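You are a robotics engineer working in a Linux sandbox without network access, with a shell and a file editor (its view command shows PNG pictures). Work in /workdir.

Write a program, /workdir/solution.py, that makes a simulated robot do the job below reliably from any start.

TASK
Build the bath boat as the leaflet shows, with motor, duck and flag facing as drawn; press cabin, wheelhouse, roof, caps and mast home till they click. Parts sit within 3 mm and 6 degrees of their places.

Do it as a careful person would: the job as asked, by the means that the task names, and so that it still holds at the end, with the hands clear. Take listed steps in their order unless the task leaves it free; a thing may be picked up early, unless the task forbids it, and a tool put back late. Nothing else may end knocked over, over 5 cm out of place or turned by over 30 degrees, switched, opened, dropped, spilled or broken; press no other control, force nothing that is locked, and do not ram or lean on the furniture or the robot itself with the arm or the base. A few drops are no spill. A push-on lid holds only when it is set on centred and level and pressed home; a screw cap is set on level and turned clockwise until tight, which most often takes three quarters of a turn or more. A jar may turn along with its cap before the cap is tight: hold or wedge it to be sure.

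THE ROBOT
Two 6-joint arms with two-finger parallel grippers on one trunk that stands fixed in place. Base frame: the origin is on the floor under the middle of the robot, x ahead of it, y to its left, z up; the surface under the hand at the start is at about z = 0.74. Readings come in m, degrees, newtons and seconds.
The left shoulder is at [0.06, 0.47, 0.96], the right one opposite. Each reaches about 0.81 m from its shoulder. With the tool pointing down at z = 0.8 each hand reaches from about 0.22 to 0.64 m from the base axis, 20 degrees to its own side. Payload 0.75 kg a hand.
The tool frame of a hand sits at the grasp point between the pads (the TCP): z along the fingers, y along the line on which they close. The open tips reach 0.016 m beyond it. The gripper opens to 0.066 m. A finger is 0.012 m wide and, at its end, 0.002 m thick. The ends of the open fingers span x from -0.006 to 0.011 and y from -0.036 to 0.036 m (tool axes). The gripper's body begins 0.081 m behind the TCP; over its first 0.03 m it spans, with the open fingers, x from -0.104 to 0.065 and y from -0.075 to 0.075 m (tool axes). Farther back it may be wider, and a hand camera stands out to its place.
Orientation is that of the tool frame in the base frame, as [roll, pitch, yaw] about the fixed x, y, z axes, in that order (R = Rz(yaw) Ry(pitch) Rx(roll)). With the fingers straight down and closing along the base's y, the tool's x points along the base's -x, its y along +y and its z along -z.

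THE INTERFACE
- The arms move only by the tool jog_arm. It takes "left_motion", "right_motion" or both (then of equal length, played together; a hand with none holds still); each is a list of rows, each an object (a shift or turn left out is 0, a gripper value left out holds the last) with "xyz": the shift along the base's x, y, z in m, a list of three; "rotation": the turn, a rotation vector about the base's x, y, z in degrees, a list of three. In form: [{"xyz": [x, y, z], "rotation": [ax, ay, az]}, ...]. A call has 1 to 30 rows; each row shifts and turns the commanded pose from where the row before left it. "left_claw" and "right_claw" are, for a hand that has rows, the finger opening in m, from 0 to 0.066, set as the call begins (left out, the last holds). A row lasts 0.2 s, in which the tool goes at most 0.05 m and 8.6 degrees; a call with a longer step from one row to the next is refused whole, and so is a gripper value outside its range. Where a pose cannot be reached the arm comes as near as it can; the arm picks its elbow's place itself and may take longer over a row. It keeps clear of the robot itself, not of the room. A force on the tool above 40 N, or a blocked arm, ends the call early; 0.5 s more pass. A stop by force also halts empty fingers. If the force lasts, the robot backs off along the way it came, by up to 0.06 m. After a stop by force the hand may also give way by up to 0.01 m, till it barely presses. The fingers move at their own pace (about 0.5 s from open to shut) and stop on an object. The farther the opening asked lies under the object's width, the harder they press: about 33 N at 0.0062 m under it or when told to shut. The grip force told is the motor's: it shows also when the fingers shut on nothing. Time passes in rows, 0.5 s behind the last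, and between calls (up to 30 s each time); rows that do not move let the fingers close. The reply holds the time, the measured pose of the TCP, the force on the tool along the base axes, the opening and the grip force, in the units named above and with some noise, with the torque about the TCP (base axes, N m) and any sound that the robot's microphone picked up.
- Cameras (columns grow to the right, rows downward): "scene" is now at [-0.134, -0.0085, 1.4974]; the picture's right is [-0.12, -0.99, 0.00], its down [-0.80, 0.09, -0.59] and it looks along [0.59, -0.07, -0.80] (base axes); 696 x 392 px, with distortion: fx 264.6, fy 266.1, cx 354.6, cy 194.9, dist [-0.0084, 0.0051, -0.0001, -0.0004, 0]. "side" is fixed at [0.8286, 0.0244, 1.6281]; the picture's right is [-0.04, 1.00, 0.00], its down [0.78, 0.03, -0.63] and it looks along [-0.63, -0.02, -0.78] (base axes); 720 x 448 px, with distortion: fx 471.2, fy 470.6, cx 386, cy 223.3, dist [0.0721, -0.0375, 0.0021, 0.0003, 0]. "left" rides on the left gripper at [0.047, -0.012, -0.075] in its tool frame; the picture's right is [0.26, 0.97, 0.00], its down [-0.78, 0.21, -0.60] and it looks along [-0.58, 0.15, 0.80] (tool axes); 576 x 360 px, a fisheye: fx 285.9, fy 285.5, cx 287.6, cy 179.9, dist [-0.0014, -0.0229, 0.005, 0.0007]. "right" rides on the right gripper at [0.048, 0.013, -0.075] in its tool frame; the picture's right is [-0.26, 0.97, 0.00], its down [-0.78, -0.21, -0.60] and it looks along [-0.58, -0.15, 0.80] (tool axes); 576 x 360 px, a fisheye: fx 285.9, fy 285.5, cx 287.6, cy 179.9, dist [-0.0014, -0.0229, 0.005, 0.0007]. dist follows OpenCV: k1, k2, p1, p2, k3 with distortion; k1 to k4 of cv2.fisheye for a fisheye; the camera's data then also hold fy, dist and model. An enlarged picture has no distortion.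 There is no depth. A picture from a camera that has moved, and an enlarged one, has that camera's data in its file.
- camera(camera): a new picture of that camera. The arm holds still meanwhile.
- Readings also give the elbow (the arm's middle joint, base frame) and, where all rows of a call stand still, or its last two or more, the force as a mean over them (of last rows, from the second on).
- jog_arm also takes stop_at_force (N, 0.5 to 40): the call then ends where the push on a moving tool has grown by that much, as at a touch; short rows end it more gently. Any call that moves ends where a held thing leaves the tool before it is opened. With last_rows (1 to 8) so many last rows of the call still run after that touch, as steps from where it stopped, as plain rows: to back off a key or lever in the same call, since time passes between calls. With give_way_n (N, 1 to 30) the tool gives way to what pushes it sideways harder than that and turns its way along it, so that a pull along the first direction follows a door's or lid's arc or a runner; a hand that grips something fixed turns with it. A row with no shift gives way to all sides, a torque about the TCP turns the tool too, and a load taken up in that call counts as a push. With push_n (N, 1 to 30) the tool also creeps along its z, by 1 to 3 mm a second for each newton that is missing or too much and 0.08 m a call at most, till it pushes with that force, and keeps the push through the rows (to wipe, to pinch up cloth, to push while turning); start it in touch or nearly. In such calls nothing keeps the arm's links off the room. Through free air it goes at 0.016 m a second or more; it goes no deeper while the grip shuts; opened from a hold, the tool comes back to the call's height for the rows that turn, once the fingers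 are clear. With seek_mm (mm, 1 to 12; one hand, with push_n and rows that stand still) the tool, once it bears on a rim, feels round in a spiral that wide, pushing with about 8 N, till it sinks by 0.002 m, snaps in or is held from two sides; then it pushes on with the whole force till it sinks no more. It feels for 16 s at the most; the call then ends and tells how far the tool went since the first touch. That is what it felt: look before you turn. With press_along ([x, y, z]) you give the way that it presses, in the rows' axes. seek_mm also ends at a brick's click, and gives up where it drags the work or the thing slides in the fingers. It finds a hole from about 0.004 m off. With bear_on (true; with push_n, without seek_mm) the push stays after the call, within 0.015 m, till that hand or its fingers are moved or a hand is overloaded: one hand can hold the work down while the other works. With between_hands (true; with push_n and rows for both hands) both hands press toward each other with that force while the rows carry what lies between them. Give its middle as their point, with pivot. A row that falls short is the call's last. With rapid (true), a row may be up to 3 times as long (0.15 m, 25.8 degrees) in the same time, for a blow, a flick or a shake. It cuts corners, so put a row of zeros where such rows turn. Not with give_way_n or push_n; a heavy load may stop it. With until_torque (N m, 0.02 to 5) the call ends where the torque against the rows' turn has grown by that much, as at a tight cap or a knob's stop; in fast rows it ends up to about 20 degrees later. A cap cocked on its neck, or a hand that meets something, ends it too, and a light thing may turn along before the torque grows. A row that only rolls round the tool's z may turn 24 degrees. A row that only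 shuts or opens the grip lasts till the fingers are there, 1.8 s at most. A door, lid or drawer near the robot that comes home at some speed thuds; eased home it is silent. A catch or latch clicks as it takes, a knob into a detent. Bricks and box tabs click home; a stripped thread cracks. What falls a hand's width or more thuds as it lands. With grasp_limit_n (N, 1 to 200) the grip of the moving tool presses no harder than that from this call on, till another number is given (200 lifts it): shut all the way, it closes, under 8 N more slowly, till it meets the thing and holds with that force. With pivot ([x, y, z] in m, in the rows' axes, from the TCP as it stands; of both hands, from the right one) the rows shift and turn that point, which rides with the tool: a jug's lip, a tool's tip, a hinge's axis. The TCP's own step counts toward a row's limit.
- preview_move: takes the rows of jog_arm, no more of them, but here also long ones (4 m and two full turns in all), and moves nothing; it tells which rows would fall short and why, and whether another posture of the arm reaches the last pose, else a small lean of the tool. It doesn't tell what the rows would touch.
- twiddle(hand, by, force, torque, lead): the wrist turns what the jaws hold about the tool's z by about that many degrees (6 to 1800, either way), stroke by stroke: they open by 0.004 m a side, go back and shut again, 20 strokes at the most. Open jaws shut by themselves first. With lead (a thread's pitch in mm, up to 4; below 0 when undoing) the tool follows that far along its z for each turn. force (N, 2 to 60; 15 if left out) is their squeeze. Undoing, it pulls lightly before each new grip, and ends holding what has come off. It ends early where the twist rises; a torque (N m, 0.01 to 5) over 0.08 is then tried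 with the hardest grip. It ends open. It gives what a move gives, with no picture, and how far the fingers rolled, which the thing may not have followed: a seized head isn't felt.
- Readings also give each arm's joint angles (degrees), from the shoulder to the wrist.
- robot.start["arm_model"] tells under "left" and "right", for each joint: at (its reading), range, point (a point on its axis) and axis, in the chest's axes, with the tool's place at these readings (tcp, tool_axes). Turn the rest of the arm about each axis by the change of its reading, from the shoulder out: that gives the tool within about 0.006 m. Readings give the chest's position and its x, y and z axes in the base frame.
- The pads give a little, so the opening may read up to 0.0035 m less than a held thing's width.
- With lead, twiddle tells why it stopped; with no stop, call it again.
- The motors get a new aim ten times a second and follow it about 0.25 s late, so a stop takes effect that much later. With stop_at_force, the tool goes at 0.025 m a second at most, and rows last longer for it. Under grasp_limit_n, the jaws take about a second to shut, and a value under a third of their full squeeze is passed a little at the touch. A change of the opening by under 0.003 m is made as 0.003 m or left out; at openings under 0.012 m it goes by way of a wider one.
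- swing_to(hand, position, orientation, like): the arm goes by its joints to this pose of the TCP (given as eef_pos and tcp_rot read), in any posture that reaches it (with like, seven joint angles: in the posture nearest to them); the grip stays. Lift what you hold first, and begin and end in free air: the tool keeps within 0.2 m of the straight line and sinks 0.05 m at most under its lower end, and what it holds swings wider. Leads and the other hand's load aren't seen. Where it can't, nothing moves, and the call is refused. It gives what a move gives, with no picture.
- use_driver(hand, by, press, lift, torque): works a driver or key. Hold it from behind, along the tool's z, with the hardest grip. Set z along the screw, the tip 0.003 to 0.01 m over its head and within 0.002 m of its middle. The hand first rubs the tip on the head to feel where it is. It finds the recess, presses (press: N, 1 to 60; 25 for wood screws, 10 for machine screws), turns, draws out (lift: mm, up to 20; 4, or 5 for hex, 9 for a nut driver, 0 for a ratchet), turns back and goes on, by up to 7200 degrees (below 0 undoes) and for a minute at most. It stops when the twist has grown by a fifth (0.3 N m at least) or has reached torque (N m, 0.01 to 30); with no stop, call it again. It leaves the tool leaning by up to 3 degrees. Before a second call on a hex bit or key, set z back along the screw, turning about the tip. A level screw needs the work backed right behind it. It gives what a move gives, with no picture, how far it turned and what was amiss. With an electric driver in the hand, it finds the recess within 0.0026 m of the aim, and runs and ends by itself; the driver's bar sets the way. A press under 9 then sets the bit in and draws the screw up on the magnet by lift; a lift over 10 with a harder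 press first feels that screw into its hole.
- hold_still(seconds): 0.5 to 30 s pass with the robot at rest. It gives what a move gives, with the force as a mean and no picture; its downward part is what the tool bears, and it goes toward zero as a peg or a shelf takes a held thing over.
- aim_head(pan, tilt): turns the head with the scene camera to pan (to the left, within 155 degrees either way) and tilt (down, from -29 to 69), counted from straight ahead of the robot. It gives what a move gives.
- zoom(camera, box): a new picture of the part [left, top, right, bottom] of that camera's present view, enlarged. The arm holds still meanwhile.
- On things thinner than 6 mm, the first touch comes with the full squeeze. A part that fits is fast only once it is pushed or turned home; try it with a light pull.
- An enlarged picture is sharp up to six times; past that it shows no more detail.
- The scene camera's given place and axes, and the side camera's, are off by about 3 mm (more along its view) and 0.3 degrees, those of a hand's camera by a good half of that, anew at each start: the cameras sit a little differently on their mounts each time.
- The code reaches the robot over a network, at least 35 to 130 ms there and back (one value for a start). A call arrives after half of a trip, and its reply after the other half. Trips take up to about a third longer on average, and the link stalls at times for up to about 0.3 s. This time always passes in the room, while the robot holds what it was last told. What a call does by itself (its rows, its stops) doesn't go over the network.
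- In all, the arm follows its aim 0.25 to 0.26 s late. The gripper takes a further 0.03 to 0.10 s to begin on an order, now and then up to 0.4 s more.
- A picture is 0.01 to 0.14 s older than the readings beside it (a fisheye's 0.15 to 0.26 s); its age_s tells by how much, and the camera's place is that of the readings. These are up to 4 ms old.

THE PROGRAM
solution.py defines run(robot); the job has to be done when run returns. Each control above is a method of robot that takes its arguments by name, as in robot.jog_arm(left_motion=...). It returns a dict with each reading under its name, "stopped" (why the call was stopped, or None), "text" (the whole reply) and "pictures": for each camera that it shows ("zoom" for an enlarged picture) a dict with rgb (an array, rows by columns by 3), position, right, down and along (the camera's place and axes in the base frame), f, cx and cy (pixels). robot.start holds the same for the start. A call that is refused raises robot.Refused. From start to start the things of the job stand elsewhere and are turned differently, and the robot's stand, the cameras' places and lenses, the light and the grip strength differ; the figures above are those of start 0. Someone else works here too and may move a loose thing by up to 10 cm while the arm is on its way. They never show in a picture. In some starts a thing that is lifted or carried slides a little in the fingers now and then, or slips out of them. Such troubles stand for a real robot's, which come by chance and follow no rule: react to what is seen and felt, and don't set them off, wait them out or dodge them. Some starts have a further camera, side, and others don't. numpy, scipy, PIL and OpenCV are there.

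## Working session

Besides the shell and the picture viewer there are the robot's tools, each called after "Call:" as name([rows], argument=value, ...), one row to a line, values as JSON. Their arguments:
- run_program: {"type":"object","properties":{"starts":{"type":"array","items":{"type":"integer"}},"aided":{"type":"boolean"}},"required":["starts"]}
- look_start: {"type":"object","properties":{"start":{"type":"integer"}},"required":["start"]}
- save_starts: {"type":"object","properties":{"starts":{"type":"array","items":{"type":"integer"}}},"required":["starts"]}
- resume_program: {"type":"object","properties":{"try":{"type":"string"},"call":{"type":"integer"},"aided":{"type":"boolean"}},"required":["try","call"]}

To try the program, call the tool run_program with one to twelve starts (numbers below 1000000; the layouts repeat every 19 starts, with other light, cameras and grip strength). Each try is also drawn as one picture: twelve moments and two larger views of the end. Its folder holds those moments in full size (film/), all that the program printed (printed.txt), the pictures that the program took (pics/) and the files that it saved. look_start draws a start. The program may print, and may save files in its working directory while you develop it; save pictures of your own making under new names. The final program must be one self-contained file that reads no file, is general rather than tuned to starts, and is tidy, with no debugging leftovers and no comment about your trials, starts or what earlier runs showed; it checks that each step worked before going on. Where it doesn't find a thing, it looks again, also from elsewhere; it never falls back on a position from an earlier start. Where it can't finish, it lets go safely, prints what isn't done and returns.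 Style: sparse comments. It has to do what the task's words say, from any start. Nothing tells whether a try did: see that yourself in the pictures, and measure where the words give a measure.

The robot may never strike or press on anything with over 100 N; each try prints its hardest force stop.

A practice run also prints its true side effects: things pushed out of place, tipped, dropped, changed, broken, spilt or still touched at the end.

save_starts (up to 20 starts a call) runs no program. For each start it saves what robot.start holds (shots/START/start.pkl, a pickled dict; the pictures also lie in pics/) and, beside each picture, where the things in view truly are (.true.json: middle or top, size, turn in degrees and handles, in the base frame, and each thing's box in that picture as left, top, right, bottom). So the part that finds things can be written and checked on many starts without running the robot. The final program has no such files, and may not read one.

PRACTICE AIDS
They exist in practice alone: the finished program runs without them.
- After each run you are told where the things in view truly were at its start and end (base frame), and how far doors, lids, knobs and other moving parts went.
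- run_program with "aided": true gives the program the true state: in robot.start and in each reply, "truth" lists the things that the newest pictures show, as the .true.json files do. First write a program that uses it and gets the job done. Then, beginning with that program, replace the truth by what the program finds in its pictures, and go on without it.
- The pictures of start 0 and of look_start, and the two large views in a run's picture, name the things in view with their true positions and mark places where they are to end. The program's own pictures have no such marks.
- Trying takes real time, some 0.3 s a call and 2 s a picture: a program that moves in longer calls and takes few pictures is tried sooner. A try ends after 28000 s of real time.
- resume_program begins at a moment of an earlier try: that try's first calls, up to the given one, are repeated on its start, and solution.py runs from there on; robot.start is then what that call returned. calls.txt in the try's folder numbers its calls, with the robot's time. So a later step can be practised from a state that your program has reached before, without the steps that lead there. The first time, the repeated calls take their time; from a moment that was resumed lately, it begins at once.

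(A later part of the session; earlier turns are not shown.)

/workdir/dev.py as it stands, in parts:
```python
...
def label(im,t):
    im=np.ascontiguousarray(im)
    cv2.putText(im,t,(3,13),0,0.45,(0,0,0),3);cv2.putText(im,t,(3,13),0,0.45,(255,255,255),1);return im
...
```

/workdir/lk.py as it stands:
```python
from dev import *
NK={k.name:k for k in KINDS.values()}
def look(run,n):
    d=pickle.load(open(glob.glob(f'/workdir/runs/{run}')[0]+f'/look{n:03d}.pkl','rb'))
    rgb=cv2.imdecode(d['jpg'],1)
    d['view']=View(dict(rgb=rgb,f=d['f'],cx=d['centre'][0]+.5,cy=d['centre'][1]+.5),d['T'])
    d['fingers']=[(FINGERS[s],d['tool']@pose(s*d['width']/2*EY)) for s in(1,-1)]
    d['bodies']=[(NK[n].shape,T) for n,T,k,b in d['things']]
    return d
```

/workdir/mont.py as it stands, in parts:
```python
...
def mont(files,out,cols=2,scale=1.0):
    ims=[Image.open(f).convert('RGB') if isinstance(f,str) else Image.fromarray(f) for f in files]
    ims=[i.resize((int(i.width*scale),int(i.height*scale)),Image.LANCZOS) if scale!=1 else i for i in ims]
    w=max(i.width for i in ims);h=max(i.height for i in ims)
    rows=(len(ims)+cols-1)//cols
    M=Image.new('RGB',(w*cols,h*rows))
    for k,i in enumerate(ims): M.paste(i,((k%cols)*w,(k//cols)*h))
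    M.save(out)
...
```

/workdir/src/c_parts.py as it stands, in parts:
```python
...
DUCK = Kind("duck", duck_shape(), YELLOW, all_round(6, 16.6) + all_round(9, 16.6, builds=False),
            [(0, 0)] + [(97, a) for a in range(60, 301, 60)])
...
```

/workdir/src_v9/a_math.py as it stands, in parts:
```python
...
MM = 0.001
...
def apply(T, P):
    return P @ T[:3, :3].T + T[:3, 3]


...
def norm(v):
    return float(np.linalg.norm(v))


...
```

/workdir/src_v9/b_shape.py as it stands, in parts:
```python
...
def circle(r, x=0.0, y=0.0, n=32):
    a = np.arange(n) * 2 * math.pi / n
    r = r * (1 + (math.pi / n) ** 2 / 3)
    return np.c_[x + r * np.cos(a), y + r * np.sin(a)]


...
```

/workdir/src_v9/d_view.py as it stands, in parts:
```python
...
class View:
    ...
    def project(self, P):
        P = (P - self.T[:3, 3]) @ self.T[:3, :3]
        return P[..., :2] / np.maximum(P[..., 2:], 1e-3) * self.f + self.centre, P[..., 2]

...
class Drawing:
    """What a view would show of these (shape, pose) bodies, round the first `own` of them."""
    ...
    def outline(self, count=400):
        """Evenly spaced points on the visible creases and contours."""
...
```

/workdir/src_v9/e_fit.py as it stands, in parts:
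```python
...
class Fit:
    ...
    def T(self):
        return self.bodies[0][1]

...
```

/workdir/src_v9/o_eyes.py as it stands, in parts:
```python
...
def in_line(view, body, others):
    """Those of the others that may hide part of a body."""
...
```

View /workdir/t.png

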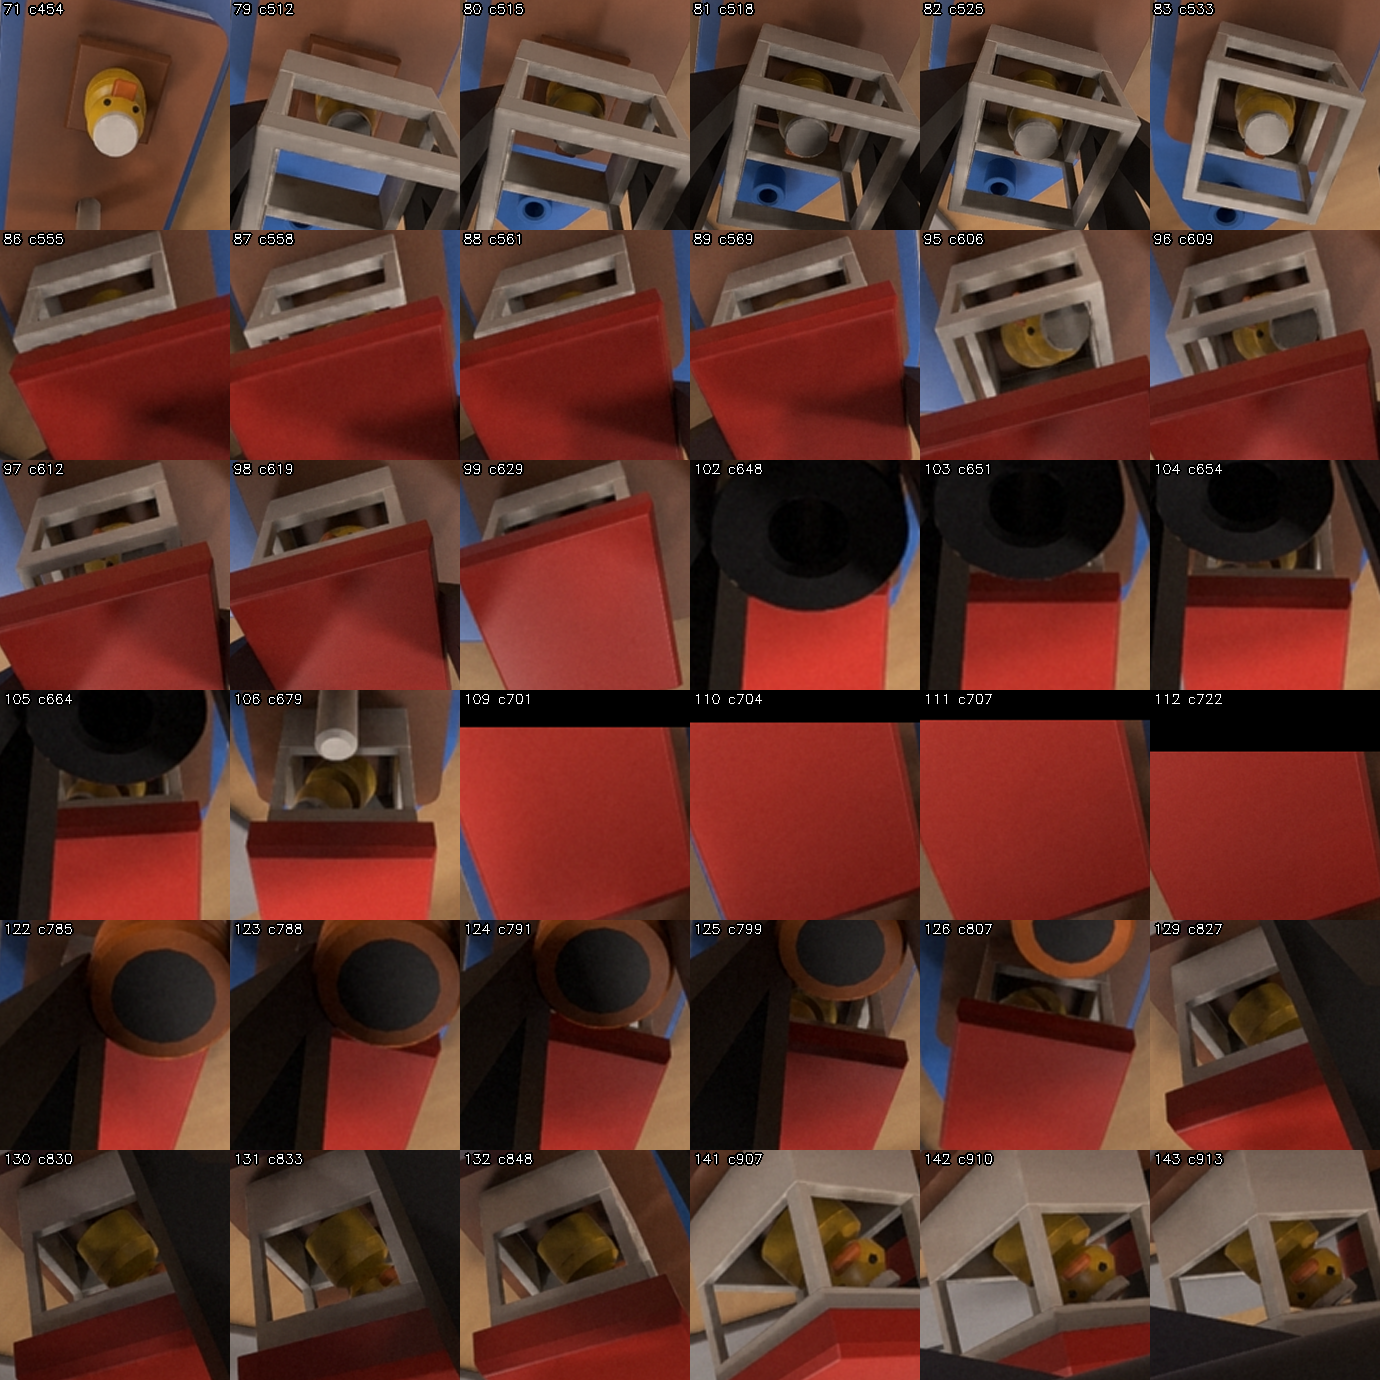

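```bash
cd /workdir && export OMP_NUM_THREADS=1 && grep -c "" /dev/null; grep -H "TROUBLE the .* \(is not square\|does not go\|does not find\)" runs/0[23]*_start*/log.txt | cut -c6-100; echo; for f in $(grep -l "is not square" runs/0[23]*_start*/log.txt); do echo $f; grep -E "in hand|not square" $f | grep -B1 "not square" | cut -c1-140; done; python3 - <<'E'
from lk import *
run='038_start83'; ims=[]
for n in (86,87,88,89,90,91,92,95):
    d=look(run,n); view=d['view']; names=[t[0] for t in d['things']]; i=names.index('duck'); T=d['things'][i][1]
    c=apply(T,np.array([0,0,.014])); dist=norm(c-view.T[:3,3]); uv,z=view.project(c)
    r=int(26*MM*view.f/z); S=340/(2*r); M=np.array([[S,0,170-uv[0]*S],[0,S,170-uv[1]*S]])
    im=cv2.warpAffine(np.ascontiguousarray(view.rgb),M,(340,340),flags=cv2.INTER_CUBIC)
    im=(255*(im/255)**0.65).astype(np.uint8)
    others=[b for k,b in enumerate(d['bodies']) if k!=i and d['things'][k][2]]+d['fingers']
    o=Drawing(view,[(DUCK.shape,T)]+in_line(view,(DUCK.shape,T),others),1,200).outline(60)
    for p in view.project(o.P)[0]: cv2.circle(im,tuple(((p*S+M[:,2])*16).astype(int)),12,(0,255,255),-1,cv2.LINE_AA,4)
    ims.append(label(im,str(n)))
mont(ims,'t.png',4)
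E
```

```text
0
020_start35/log.txt:[893] TROUBLE the cap does not find its seat
020_start35/log.txt:[1022] TROUBLE the cap does not find its seat
020_start35/log.txt:[1154] TROUBLE the cap does not find its seat
020_start35/log.txt:[1309] TROUBLE the cap does not find its seat
020_start35/log.txt:[1439] TROUBLE the cap does not find its seat
020_start35/log.txt:[1568] TROUBLE the cap does not find its seat
020_start35/log.txt:[1569] TROUBLE the cap is not in place (the cap does not find its seat)
034_start77/log.txt:[658] TROUBLE the cap is not square in its seat
038_start83/log.txt:[571] TROUBLE the roof is not square in its seat

runs/034_start77/log.txt
[656]     in hand [-0.4, -0.1, -1.9] [0.1, -2.4, -0.2] offset [0.1, 0.5, 2.2] tilt 4.8
[658] TROUBLE the cap is not square in its seat
runs/038_start83/log.txt
[569]     in hand [3.0, -0.3, 3.7] [2.3, 0.4, 1.7] offset [-0.0, -0.3, 2.4] tilt 4.4
[571] TROUBLE the roof is not square in its seat
```

View /workdir/t.png

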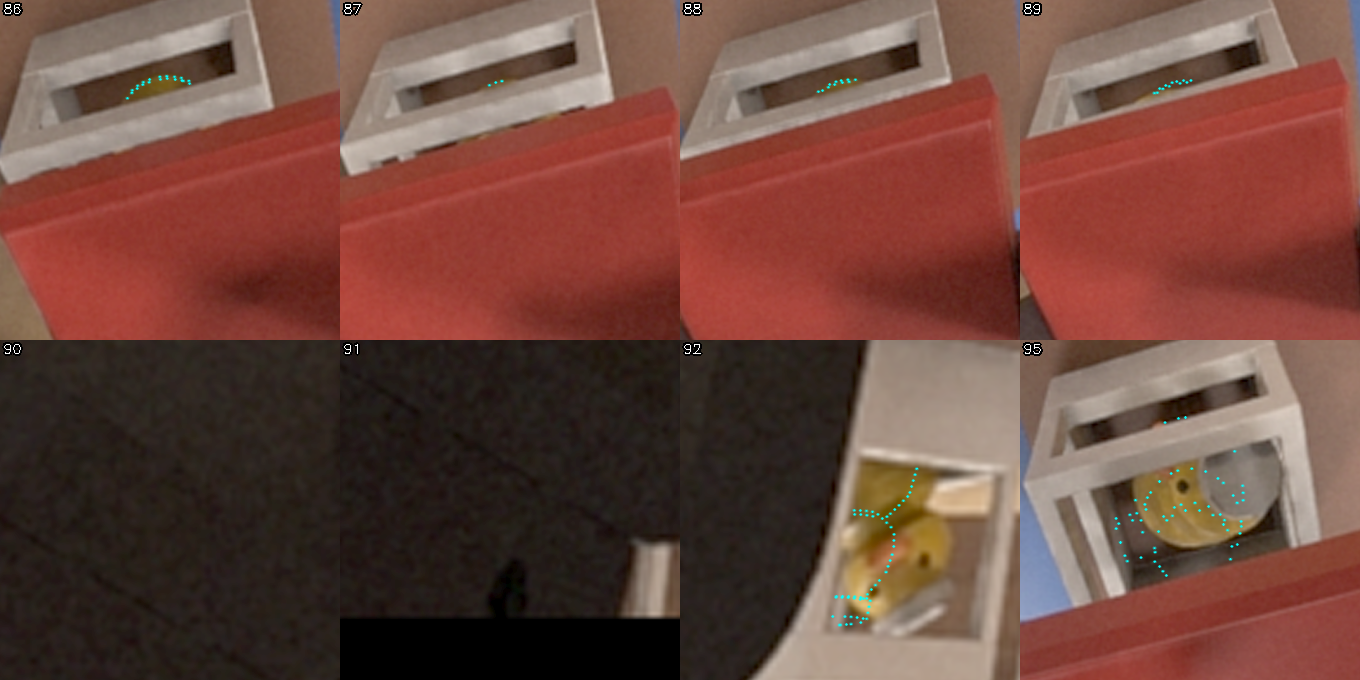

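```bash
cd /workdir && ls && wc -l src/*.py && grep -n "tilt" src/p_job.py
```

```text
a.txt
an1.py
an2.py
an3.py
an4.py
an5.py
arm1.pkl
arm1.py
armfit.py
b.txt
bias.py
cab.py
calib0.py
calib1.py
chk.py
ck.py
col0.py
col1.py
creep.py
creep2.py
creep3.py
crops.py
ctl.py
ctl2.py
ctl3.py
ctl4.py
ctl5.py
ctl6.py
ctl7.py
d30.txt
d34.txt
det1.py
dev.py
ds.py
duck.py
duck2.py
duck3.py
duck4.py
e032.txt
e034.txt
e036.txt
ed.py
eng.py
exp
fingfit.py
fitall.py
fmask.py
fr.py
fr2.py
hooks.py
hooks_names.py
hull0.pkl
hullmove.py
inhand.py
jolt.py
jumps.py
kin0.py
land.py
lg.sh
lk.py
mc.log
mc.pkl
mc.py
mem.py
mk.sh
mont.py
moved.py
ov.py
par.json
parfit.py
parts0.pkl
pics
pk.py
pl.py
plan1.py
plot.py
refine.py
rev.py
runs
sa.log
sa.pkl
sagr.py
sb.log
sb.pkl
sc.py
sc2.py
seats.py
shots
showtrue.py
sm.py
snd.py
sol_020.py
sol_029.py
sol_030.py
sol_032.py
sol_036.py
solution.py
src
src_v1
src_v2
src_v3
src_v4
src_v5
src_v6
src_v7
src_v8
src_v9
start0
sw.py
sw2.py
sw3.py
sw4.py
sw5.py
t.png
t.py
t2.png
tri.py
trk.py
trk2.py
truthlib.py
tw.py
twins.py
wh.py
wheel2.py
wheel3.py
wheelstat.py
why2.py
why3.py
   103 src/a_math.py
   108 src/b_shape.py
    59 src/c_colour.py
   277 src/c_parts.py
   204 src/d_view.py
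   112 src/e_fit.py
   152 src/f_find.py
    54 src/k_kin.py
   138 src/l_belief.py
   274 src/m_plan.py
   212 src/n_arm.py
   412 src/o_eyes.py
   567 src/p_job.py
  2672 total
34:    def tilt(self):
257:            if norm(placing.offset[:2]) < 0.0025 and placing.tilt < 4 * DEG:
```

```bash
cd /workdir && cat src/p_job.py
```

```text
# ---------------------------------------------------------------- building

SLANT = 0.2
PECKS = [np.zeros(3)] * 2 + [r * MM * rz(a * DEG)[:, 0] for r, turn in ((0.9, 0), (1.7, 45))
                             for a in np.add((0, 180, 90, 270), turn)]


class Placing:
    """A held part on its way to a pose on the table or, riding with the mate, to a seat."""

    def __init__(self, part, move, seat=None, mate=None):
        self.part, self.move, self.arm, self.seat, self.mate = part, move, move.arm, seat, mate
        self.entry, self.clear = (seat.entry, seat.clear) if seat else (0.0, 0.0)
        self.local = inv(mate.T) @ move.goal if mate else move.goal
        shape, up = part.shape, self.local[2, :3]
        self.lead = shape.middle + up * ((shape.convex - shape.middle) @ up).min() * (part.kind is not WHEEL)
        self.aside = np.zeros(3)

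    @property
    def goal(self):
        return self.mate.T @ self.local if self.mate else self.local

    @property
    def offset(self):
        return apply(self.part.T, self.lead) - apply(self.goal, self.lead)

    @property
    def height(self):
        return self.offset[2]

    @property
    def tilt(self):
        return angle(self.part.T[2, :3], self.goal[2, :3])

    @property
    def point(self):
        return apply(self.part.local, self.lead)

    def aim(self, height):
        """The way down slants inward while there is room, so that shoulder and elbow never have to turn back."""
        slant = SLANT * np.clip(height - self.clear - 0.002, 0, 0.03) * self.arm.outward(self.goal)
        return shifted(self.goal, self.aside + slant + height * EZ) @ inv(self.part.local), self.point


class Builder(Bench):
    def __init__(self, robot):
        super().__init__(robot)
        self.move = self.hold = self.moored = None
        self.shunned, self.side_of_view, self.retakes = [], 0.0, 0

    def the(self, kind):
        return next(t for t in self.things if t.kind is kind)

    def places(self, seat):
        return [self.the(seat.mate).T @ seat.local @ fit for fit in seat.kind.fits]

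    def nearest_place(self, part, seat):
        return min(self.places(seat), key=lambda T: norm(gap(T, part.T)[3:]))

    def misfit(self, part, seat):
        """Shift and turn from the nearest right place to a part, in the mate's axes."""
        here, goal = (inv(self.the(seat.mate).T) @ T for T in (part.T, self.nearest_place(part, seat)))
        turn = gap(goal, here)[3:]
        if len(part.kind.fits) >= 24:
            turn = rotvec(align(goal[:3, 2], here[:3, 2]))
        return np.r_[middle(part.shape, here) - middle(part.shape, goal), turn]

    def stops(self, part, seat, relief, all_ways):
        kind, now = part.kind, levelled(part.kind, -part.T[2, :3])
        downs = [] if kind is MAST else [kind.rests[0]]
        if abs(now[2]) < 0.5:
            downs.append(now)
        if all_ways:
            downs += [levelled(kind, down) for down in kind.rests[1:]]
        spots = free_spots(self.arms, relief, self.inside, min(kind.shape.radius, 0.05), 2 if all_ways else 4)
        stops = [resting(kind.shape, down, a * DEG, spot) for spot in spots for a in range(0, 360, 30) for down in downs]
        if kind is MAST:
            stops += [self.the(seat.mate).T @ seat.local @ pose(R=rz(a * DEG)) for a in range(15, 360, 15)]
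        return stops

    def next_move(self, part, seat):
        relief, stays, best = self.relief(part), self.sits(part, seat, seat.play), None
        goals = [self.nearest_place(part, seat)] if stays and seat.play else self.places(seat)
        for effort in range(1 if stays else 3 if self.hold else 4):
            relief.care = 0.5 if effort == 3 else 1.0
            stops = self.stops(part, seat, relief, effort > 1) if effort else ()
            best = plan(self.arms, part.kind, part.T, goals, relief, stops, seat.entry, True, 0.0, self.hold, self.shunned)
            if best and (effort or best.cost < EXTRA_MOVE + 0.5):
                break
        return best

    def way_in(self, part, move, relief):
        """The direction from which the open fingers can reach a grasp."""
        T = part.T @ move.grasp
        ways = [unit(EZ - T[:3, 1] * T[2, 1]), -T[:3, 2]]
        play = (move.opening - move.width) / 2

        def bumps(way):
            poses = np.array([shifted(T, way * d) for d in (0.006, 0.014, 0.024, 0.036)])
            room = room_cost(relief, move.arm.side, poses, np.full(4, move.width), np.full(4, play))
            return np.isinf(room).sum() + sum(not Grasps.clear(part.kind, inv(part.T) @ P, move.width, play) for P in poses)

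        return min(ways, key=bumps)

    def standoff(self, part, move, way):
        """How far back from a grasp the fingertips are still clear of the part."""
        up = (part.T @ move.grasp)[:3, :3].T @ way
        P = apply(inv(move.grasp), surface(part.shape, 2.5)) - [PINCH, 0, 0.016]
        beside = (np.abs(np.abs(P[:, 1]) - move.width / 2) < 0.003) & (np.abs(P @ np.cross(up, EY)) < 0.012)
        return np.clip((P[beside] @ up).max(initial=0) + 0.001, 0.014, 0.04)

    def over(self, arm, T, relief, width, least):
        """The pose raised until the hand, opened so wide, is clear of all things."""
        clearance = relief.clearance(placed(T[None], arm.points(width)), 8)[0][0]
        return shifted(T, EZ * max(least, 0.012 - clearance))

    def check(self, arm, thing):
        """Looks at a thing; one that was never recognised from close by is searched for once more."""
        seen = thing in self.look(arm, thing)
        if not (seen or thing.sure or thing.parent or thing.wrong):
            self.lose(thing)
        if not thing.known:
            raise Trouble(f"the {thing.name} is not where it was")

    def revisit(self, thing):
        """Looks at a thing afresh from close by, each time from another side."""
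        self.side_of_view += 2.4
        views = [(*self.vantage(arm, thing.middle, 0.18, self.side_of_view), arm) for arm in self.arms]
        T, cost, arm = min(views, key=lambda view: view[1])
        if np.isinf(cost):
            return self.lose(thing)
        self.fly(arm, T)
        thing.loosen(doubts(2, 2, 4, 4))
        thing.sure = thing.rested = False
        self.check(arm, thing)

    def pick(self, part, move):
        """Takes hold of a part, unless it turns out to lie otherwise than planned for."""
        arm, planned = move.arm, part.T
        way = self.way_in(part, move, self.relief(part))
        near = self.standoff(part, move, way)

        def grasp(back):
            return shifted(part.T @ move.grasp, back * (way + 0.0014 / near * arm.outward(part.T)))

        def as_planned():
            self.check(arm, part)
            return norm(middle(part.shape, planned) - part.middle) < 0.005 and norm(gap(planned, part.T)[3:]) < 8 * DEG

        self.fly(arm, self.over(arm, grasp(near + 0.021), self.relief(), WIDE, 0.005), 0.015)
        if arm.width < WIDE - 0.002:
            arm.grip(WIDE)
        if not part.parent and part is not self.hull:
            part.loosen(doubts(1, 2, 3, 3))
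            part.rested = False
        if not as_planned():
            return False
        planned = part.T
        arm.steer(grasp(near + 0.018), move.pinch)
        arm.grip(move.opening)
        arm.steer(grasp(near + 0.008), move.pinch)
        if not as_planned():
            return False
        arm.reach(grasp(near), move.pinch, (0.6, 2, 1.2), 3)
        for back in np.linspace(near, 0.005, math.ceil(near / 0.015) + 1)[1:]:
            if not arm.landed:
                arm.steer(grasp(back), move.pinch, 0.005)
        if not arm.landed:
            arm.steer(grasp(0.0), move.pinch, 0.003, slack=(0.5, 0.35, 1.2))
        if not arm.landed:
            arm.reach(grasp(0.0), move.pinch, (0.8, 0.6, 1.5), 2)
        if arm.miss(grasp(0.0), move.pinch, arm.tool.q)[0][2] > -0.0035:
            arm.grip(0)
        if not -0.0045 < arm.width - move.width < 0.002:
            self.shunned.append(move)
            arm.grip(move.opening)
            arm.steer(shifted(arm.tool.T, way * 0.035))
            part.loosen(doubts(3, 1, 5, 10))
            self.uneasy = part.missed = True
            raise Trouble(f"the fingers missed the {part.name}")
        self.grasped(part, move)
        return True

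    def grasped(self, part, move):
        """Takes in that the closed fingers have centred the part and squared it up."""
        arm = move.arm
        part.hand_over(arm.tool)
        part.loosen(np.diag(np.square([0.6 * MM, 2 * MM, 0.6 * MM, 4 * DEG, 2 * DEG, 4 * DEG])))
        centre, axis = apply(move.grasp, move.pinch), move.grasp[:3, 1]
        if part.kind.rolls and abs(axis[2]) < 0.5:
            axis = unit(part.local[1, :3] * [1, 1, 0])
            centre = centre * [0, 0, 1]
        H = np.zeros((3, len(self.belief.P)))
        H[:, part.slot] = np.vstack([lever(apply(part.local, centre) - apply(part.local, part.pivot))[1], np.eye(6)[[3, 5]]])
        turn = rotvec(align(part.local[:3, :3] @ axis, EY))
        self.belief.observe(H, np.r_[-apply(part.local, centre)[1], turn[[0, 2]]], [0.3 * MM, DEG, DEG])
        arm.held, self.hold = part, move
        part.rested = part.built = part.doubted = part.missed = False

    def lift(self, arm, height):
        start = arm.tool.T
        for up in np.linspace(0.006, height, math.ceil(height / 0.025) + 1):
            arm.steer(shifted(start, up * EZ), pace=0.004 if up < 0.01 else 0.008, slack=(0.5, 1.5, 1.5))

    def inspect(self, arm, part, mate=None):
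        """Looks at a part and at all that bears its mate."""
        bearers = [t for t in self.things if mate and (t is mate or (t.kind in (HULL, DECK) and mate.rides_on(t)))]
        self.look(arm, part, *bearers)
        if mate and not self.hull.known:
            raise Trouble("the boat has moved")

    def watch(self, placing):
        part, move = placing.part, placing.move
        part.loosen(doubts(0.4, 0.4, 1, 1))
        self.inspect(move.arm, part, placing.mate)
        slid = gap(move.grasp, inv(part.local))
        if norm(apply(part.local @ move.grasp, move.pinch) - move.pinch) > 0.005 or norm(slid[3:]) > 10 * DEG:
            raise Trouble(f"the {part.name} has slid in the fingers")
        if part.doubted and placing.seat and len(self.shunned) < 3:
            self.shunned.append(move)
            raise Trouble(f"the {part.name} hangs askew in the fingers")

    def approach(self, placing):
        arm, entry = placing.arm, placing.entry
        self.fly(arm, placing.aim(max(entry + 0.03, placing.clear + 0.012))[0], 0.015)
        for stages in ((), (0.021, 0.014), (0.009, 0.005)) if placing.seat else ((), (0.02, 0.012)):
            for above in stages:
                arm.steer(*placing.aim(entry + above))
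            self.watch(placing)
            if norm(placing.goal[:3, 3] - placing.move.goal[:3, 3]) > 0.012:
                raise Trouble("the boat has shifted")

    def set_down(self, part, move):
        placing = Placing(part, move)
        self.approach(placing)
        self.lower(placing, 0.0008)
        self.release(placing)

    def insert(self, part, move, seat):
        """Brings the held part into its seat and, unless it is to be taken out again, pushes it home."""
        arm, placing = move.arm, Placing(part, move, seat, self.the(seat.mate))
        arm.clicked, clicks = False, seat.clicks and move.final
        if norm(placing.offset) > 0.005:
            self.approach(placing)
            self.engage(placing)
            self.lower(placing, 0.0008 if move.final else 0.003)
            self.dragged(placing)
        if move.final and (clicks or part.kind is DUCK or placing.height > 0.0018) and not arm.clicked:
            part.loosen(doubts(0.5, 0.5, 2, 1))
            self.watch(placing)
            if part.kind in (DUCK, MAST):
                self.face(placing)
            if part.kind is WHEELHOUSE and self.retakes < 2:
                self.mind_duck(placing)
            if norm(placing.offset[:2]) < 0.0025 and placing.tilt < 4 * DEG:
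                self.push_home(placing, clicks)
            elif clicks or placing.height > 0.005:
                self.withdraw(placing, "is not square in its seat")
        if placing.height > (0.003 if clicks else 0.008 if part.kind is WHEEL else 0.006) and not arm.clicked:
            self.withdraw(placing, "does not go in")
        self.release(placing)
        part.snapped = arm.clicked

    def face(self, placing):
        """Turns a part in its round seat until it points the right way."""
        for _ in range(3):
            turn = heading(inv(placing.part.T) @ placing.goal)
            if abs(turn) < 2 * DEG:
                return
            placing.arm.steer(placing.part.T @ pose(R=rz(turn)) @ inv(placing.part.local), placing.point, touching=True)
            self.jostled(placing.mate, 1.5)
            self.watch(placing)

    def slide(self, placing):
        """Moves a part across to the middle of its seat."""
        arm, across = placing.arm, placing.mate.T[:3, 1]
        arm.reach(shifted(arm.tool.T, -across * (across @ placing.offset)), placing.move.pinch, (0.35, 0.7, 0.7), 3)
        self.release(placing)

    def mind_duck(self, placing):
        """The wheelhouse can brush the beak on its way down; then it comes off again, and the duck is set anew."""
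        duck, view = self.the(DUCK), self.view
        view.T = placing.arm.camera.T
        others = in_line(view, duck.body, [t.body for t in self.hiding(placing.arm, [duck])])
        ahead = Fit(view, [(duck.shape, placing.mate.T @ DUCK_SEAT.local)], doubts(0.7, 0.3, 1, 0.01), others, 6).T
        evidence = beak_evidence(view, ahead, others)
        if evidence.max() > max(evidence[0] + 0.04, 0.12):
            duck.reset(ahead @ DUCK_TURNS[evidence.argmax()], doubts(0.6, 0.5, 1.5, 4), placing.mate)
            duck.built, duck.facing = False, 0.0
            self.retakes += 1
            self.withdraw(placing, "has turned the duck")

    def withdraw(self, placing, why):
        self.shunned.append(placing.move)
        self.lift(placing.arm, max(0.01, placing.clear + 0.015 - placing.height))
        self.hull.loosen(doubts(2, 0, 0, 1))
        raise Trouble(f"the {placing.part.name} {why}")

    def engage(self, placing):
        """Dips the part into its seat; where it lands on the rim, it looks and tries again, later a little aside."""
        arm, entry, caught = placing.arm, placing.entry, placing.seat.caught

        def engaged():
            return placing.height < caught or arm.clicked

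        for attempt, placing.aside in enumerate(PECKS):
            arm.steer(*placing.aim(entry + 0.0025))
            arm.reach(*placing.aim(entry + 0.0015), tries=3)
            arm.steer(*placing.aim(caught - 0.0017), 0.0025, True)
            for deeper in (0.003, 0.0055):
                if not engaged() and arm.force[2] < 9:
                    self.sink(placing, caught - deeper)
            for radius in (0.0015, 0.003) if self.may_shake(placing, attempt) else ():
                if not engaged():
                    arm.shake(placing.point, radius)
                if not engaged():
                    self.sink(placing, caught - 0.003)
            if engaged():
                return
            arm.steer(*placing.aim(entry + 0.012), 0.004)
            arm.steer(*placing.aim(entry + 0.006))
            self.jostled(placing.mate, 0.7)
            placing.part.loosen(doubts(0.3, 0.3, 2, 0.5))
            self.watch(placing)
        self.withdraw(placing, "does not find its seat")

    def may_shake(self, placing, attempt):
        """Shaking helps a part in, but it may turn the duck on its peg."""
        return not self.the(DUCK).built or placing.mate is self.hull or attempt >= 6

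    def sink(self, placing, height):
        placing.arm.steer(*placing.aim(height), 0.004, True, (0.7, 0.4, 0.8))

    def lower(self, placing, enough):
        """Goes down step by step, the harder the more it sticks, until the part is low enough or sinks no more."""
        arm, stalls, deeper = placing.arm, 0, 0.0
        while placing.height > enough and not (placing.seat and arm.clicked):
            before = placing.height
            height = before - 0.012 if before > 0.016 else 0.003 if before > 0.006 else enough - 0.0008
            self.sink(placing, height - deeper)
            deeper = np.clip(deeper + 0.7 * (placing.height - height), 0, 0.007) if placing.seat else 0.0
            if before - placing.height < 0.001:
                stalls += 1
                if placing.height < 0.003 or stalls == (3 if placing.seat else 2):
                    return
                if placing.seat and not self.the(DUCK).built:
                    arm.shake(placing.point, 0.002)

    def jostled(self, mate, mm):
        self.hull.loosen(doubts(mm, 0, 0, 0.6 * mm))
        for deck in self.things:
            if deck.kind is DECK and deck.built:
                deck.loosen(doubts(0.5, 0, 0, 1.5 if mate.kind in (DECK, WHEELHOUSE) else 0.7))

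    def dragged(self, placing):
        """The boat is light, so it follows a part that is in its seat."""
        offset = placing.offset * [1, 1, 0]
        self.hull.local = shifted(self.hull.local, offset)
        self.jostled(placing.mate, 1 + 0.6 * norm(offset) / MM)
        placing.aside = np.zeros(3)

    def push_home(self, placing, clicks):
        """Pushes harder step by step until the part has clicked or, if it has no click, is down."""
        arm = placing.arm
        for force in (10, 16, 21, 26, 30, 32, 34, 34) if clicks else (8, 12, 16, 20, 24):
            if arm.clicked or (placing.height < 0.001 and not clicks):
                break
            arm.press(force)
        arm.press(3)
        self.dragged(placing)

    def release(self, placing):
        arm, part, move = placing.arm, placing.part, placing.move
        arm.grip(move.opening)
        arm.held = self.hold = None
        if placing.seat:
            spin = heading(inv(placing.goal) @ part.T) * part.kind.rolls
            rise = max(0.5, 0.7 * placing.height / MM)
            play = 2.0 if part.kind is WHEEL else 0.6
            part.reset(placing.goal @ pose(R=rz(spin)), doubts(play, rise, 1 + rise, 2.5), placing.mate)
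        else:
            part.hand_over(None)
            part.loosen(doubts(1.5, 1 + abs(placing.height) / MM, 5, 3))
            self.rest(part)
        move.grasp = inv(part.T) @ arm.tool.T
        way = self.way_in(part, move, self.relief(part))
        start = arm.tool.T
        arm.steer(shifted(start, way * 0.008), move.pinch, 0.004, slack=(0.5, 1.5, 1.5))
        arm.steer(shifted(start, way * 0.03), move.pinch, slack=(0.5, 1.5, 1.5))
        clear = self.over(arm, arm.tool.T, self.relief(), WIDE, 0.0)
        if clear[2, 3] > arm.tool.T[2, 3] + 0.006:
            arm.steer(clear, pace=0.015, slack=(1, 1.5, 1.5))
        arm.grip(WIDE)
        self.inspect(arm, part, placing.mate)

    def let_go(self):
        """Sets the held part down on a free spot, much as it hangs in the hand."""
        move = copy.copy(self.hold)
        arm, part = move.arm, move.arm.held
        down = -part.T[2, :3]
        if angle(levelled(part.kind, down), down) < 20 * DEG:
            down = levelled(part.kind, down)
        relief = self.relief()
        spots = free_spots([arm], relief, self.inside, min(part.shape.radius, 0.05))
        goals = np.array([part.T] + [resting(part.shape, down, a * DEG, spot) for spot in spots for a in range(0, 360, 30)])
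        hands = goals @ inv(part.local)
        short = np.maximum(0.002 - relief.clearance(placed(hands, arm.points(move.opening)), 3)[0], 0)
        cost = posture_cost(arm.tool, hands) + 400 * short
        cost[0] = 100
        best = cost.argmin()
        move.goal, move.grasp = shifted(goals[best], max(0.0, short[best] - 0.002) * EZ), inv(part.local)
        self.set_down(part, move)

    def recover(self):
        """After trouble: a stopped hand goes up a little, and a part that has left the fingers counts as lost."""
        for arm in self.arms:
            with contextlib.suppress(Trouble):
                if arm.stopped and not arm.parked:
                    self.uneasy = True
                    self.shunned += [self.move] if self.move else []
                    arm.follow([arm.tool.q])
                    arm.follow(arm.column(arm.tool.T, arm.tool.T[2, 3] + 0.02, 0, arm.tool.q), 0.006)
            if arm.held:
                with contextlib.suppress(Trouble):
                    arm.grip(0)
                if arm.width < max(self.hold.width - 0.006, 0.0012):
                    self.lose(arm.held)
                    arm.held.placed = False
                    arm.held = self.hold = None

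    def tow(self, relief):
        """Slides the boat nearer by its mast socket or its stern. Tells whether there is a way to."""
        goals, gains = slides(self.hull.T, relief)
        self.move = move = goals and plan(self.arms, TOWED_HULL, self.hull.T, goals, self.relief(self.hull),
                                               goal_costs=-30 * gains, shunned=self.shunned)
        if move and self.pick(self.hull, move):
            start, way = move.arm.tool.T, (move.goal - self.hull.T)[:3, 3] * [1, 1, 0]
            with contextlib.suppress(Trouble):
                for share in np.linspace(0, 1, int(norm(way) / 0.02) + 2)[1:]:
                    move.arm.steer(shifted(start, share * way + 0.001 * EZ), move.pinch, slack=(1, 0.5, 1))
            self.release(Placing(self.hull, move))
        return bool(move)

    def berth(self):
        """Brings the hull to where both arms can work on it; it is lifted only while it is empty."""
        for _ in range(8):
            try:
                self.locate(self.hull)
                load = [t for t in self.things if t.rides_on(self.hull)]
                relief = self.relief(self.hull, *load)
                parts = [(t.kind, t.T if t.placed else self.hull.T) for t in self.things]
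                poses, costs, stay = berths(self.arms, self.hull.T, parts, relief, self.inside)
                if stay[0] and not self.hold:
                    break
                self.move = move = not load and plan(self.arms, HULL, self.hull.T, poses[~stay], relief,
                                                     goal_costs=costs[~stay], hold=self.hold, shunned=self.shunned)
                if move and (self.hold or self.pick(self.hull, move)):
                    self.lift(move.arm, 0.02)
                    self.set_down(self.hull, move)
                    break
                if self.hold:
                    self.let_go()
                elif not move and not self.tow(relief):
                    break
            except Trouble:
                self.recover()
        self.moored = self.hull.middle

    def sits(self, part, seat, play=0.0):
        off, askew = self.misfit(part, seat), 3.3 if part.kind is DUCK else 4.5
        near = norm(off[:2]) < 0.0018 + play and abs(off[2]) < 0.003 and norm(off[3:]) < askew * DEG
        return near and part.parent is self.the(seat.mate)

    def advance(self, part, seat):
        """One move of a part toward its seat. Tells whether it was the one that should bring it home."""
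        if not self.hold and norm(self.hull.middle - self.moored) > 0.04:
            self.berth()
        self.locate(part, self.hull)
        move = None if self.hold and part.doubted else self.next_move(part, seat)
        if not move and self.hold:
            self.let_go()
            return False
        if not move:
            self.revisit(part)
            raise Trouble(f"no way to take the {part.name} to its place")
        self.move = move
        if not self.hold:
            seated, stays = part.parent is not None, move.final and self.sits(part, seat, seat.play)
            if not self.pick(part, move):
                return False
            if stays and seat.play:
                self.slide(Placing(part, move, seat, self.the(seat.mate)))
                return True
            if not stays:
                self.lift(move.arm, seat.clear + 0.012 if seated else 0.02)
        if norm((self.the(seat.mate).T @ seat.local)[:3, 3] - move.goal[:3, 3]) < 0.04:
            self.insert(part, move, seat)
        else:
            self.set_down(part, move)
        return move.final

    def install(self, seat):
        self.move, self.shunned, presses, reason = None, [], 0, "it does not sit right"
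        for _ in range(10):
            part = min((t for t in self.things if t.kind is seat.kind and not t.built),
                       key=lambda t: (not t.parent, not t.known, norm(t.middle - self.hull.middle)))
            try:
                if seat.kind is WHEELHOUSE and not self.the(DUCK).built:
                    if self.hold:
                        self.let_go()
                    self.install(DUCK_SEAT)
                if self.advance(part, seat) and (part.snapped or self.sits(part, seat)):
                    presses += 1
                    if part.snapped or not seat.clicks or (presses > 1 and self.misfit(part, seat)[2] < 0.0008):
                        part.built = True
                        return
                    reason = "it does not click"
            except Trouble as trouble:
                reason = str(trouble)
                self.recover()
        raise Trouble(f"the {seat.kind.name} is not in place ({reason})")

    def mind_wheel(self):
        """The paddle wheel can creep along its axle while the boat is worked on."""
        wheel = self.the(WHEEL)
        wheel.built = wheel.sure = False
        for _ in range(3):
            try:
                if wheel.known and not wheel.sure:
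                    self.revisit(wheel)
            except Trouble:
                self.recover()
        wheel.built = wheel.known and abs(self.misfit(wheel, WHEEL_SEAT)[1]) < 0.0018
        if not wheel.built:
            self.install(WHEEL_SEAT)

    def build(self):
        self.survey()
        self.caution = 0
        self.berth()
        for seat in STEPS:
            self.install(seat)
        self.mind_wheel()

    def finish(self):
        """Leaves both hands empty and clear."""
        for _ in range(3):
            try:
                if self.hold:
                    self.let_go()
                for arm in self.arms:
                    self.park(arm)
                return
            except Trouble:
                self.recover()


def run(robot):
    builder = Builder(robot)
    try:
        builder.build()
    except Trouble as trouble:
        left = [thing.name for thing in builder.things[1:] if not thing.built]
        print(f"The boat is not finished: {trouble}. Not fitted: {', '.join(left)}.")
    builder.finish()
```

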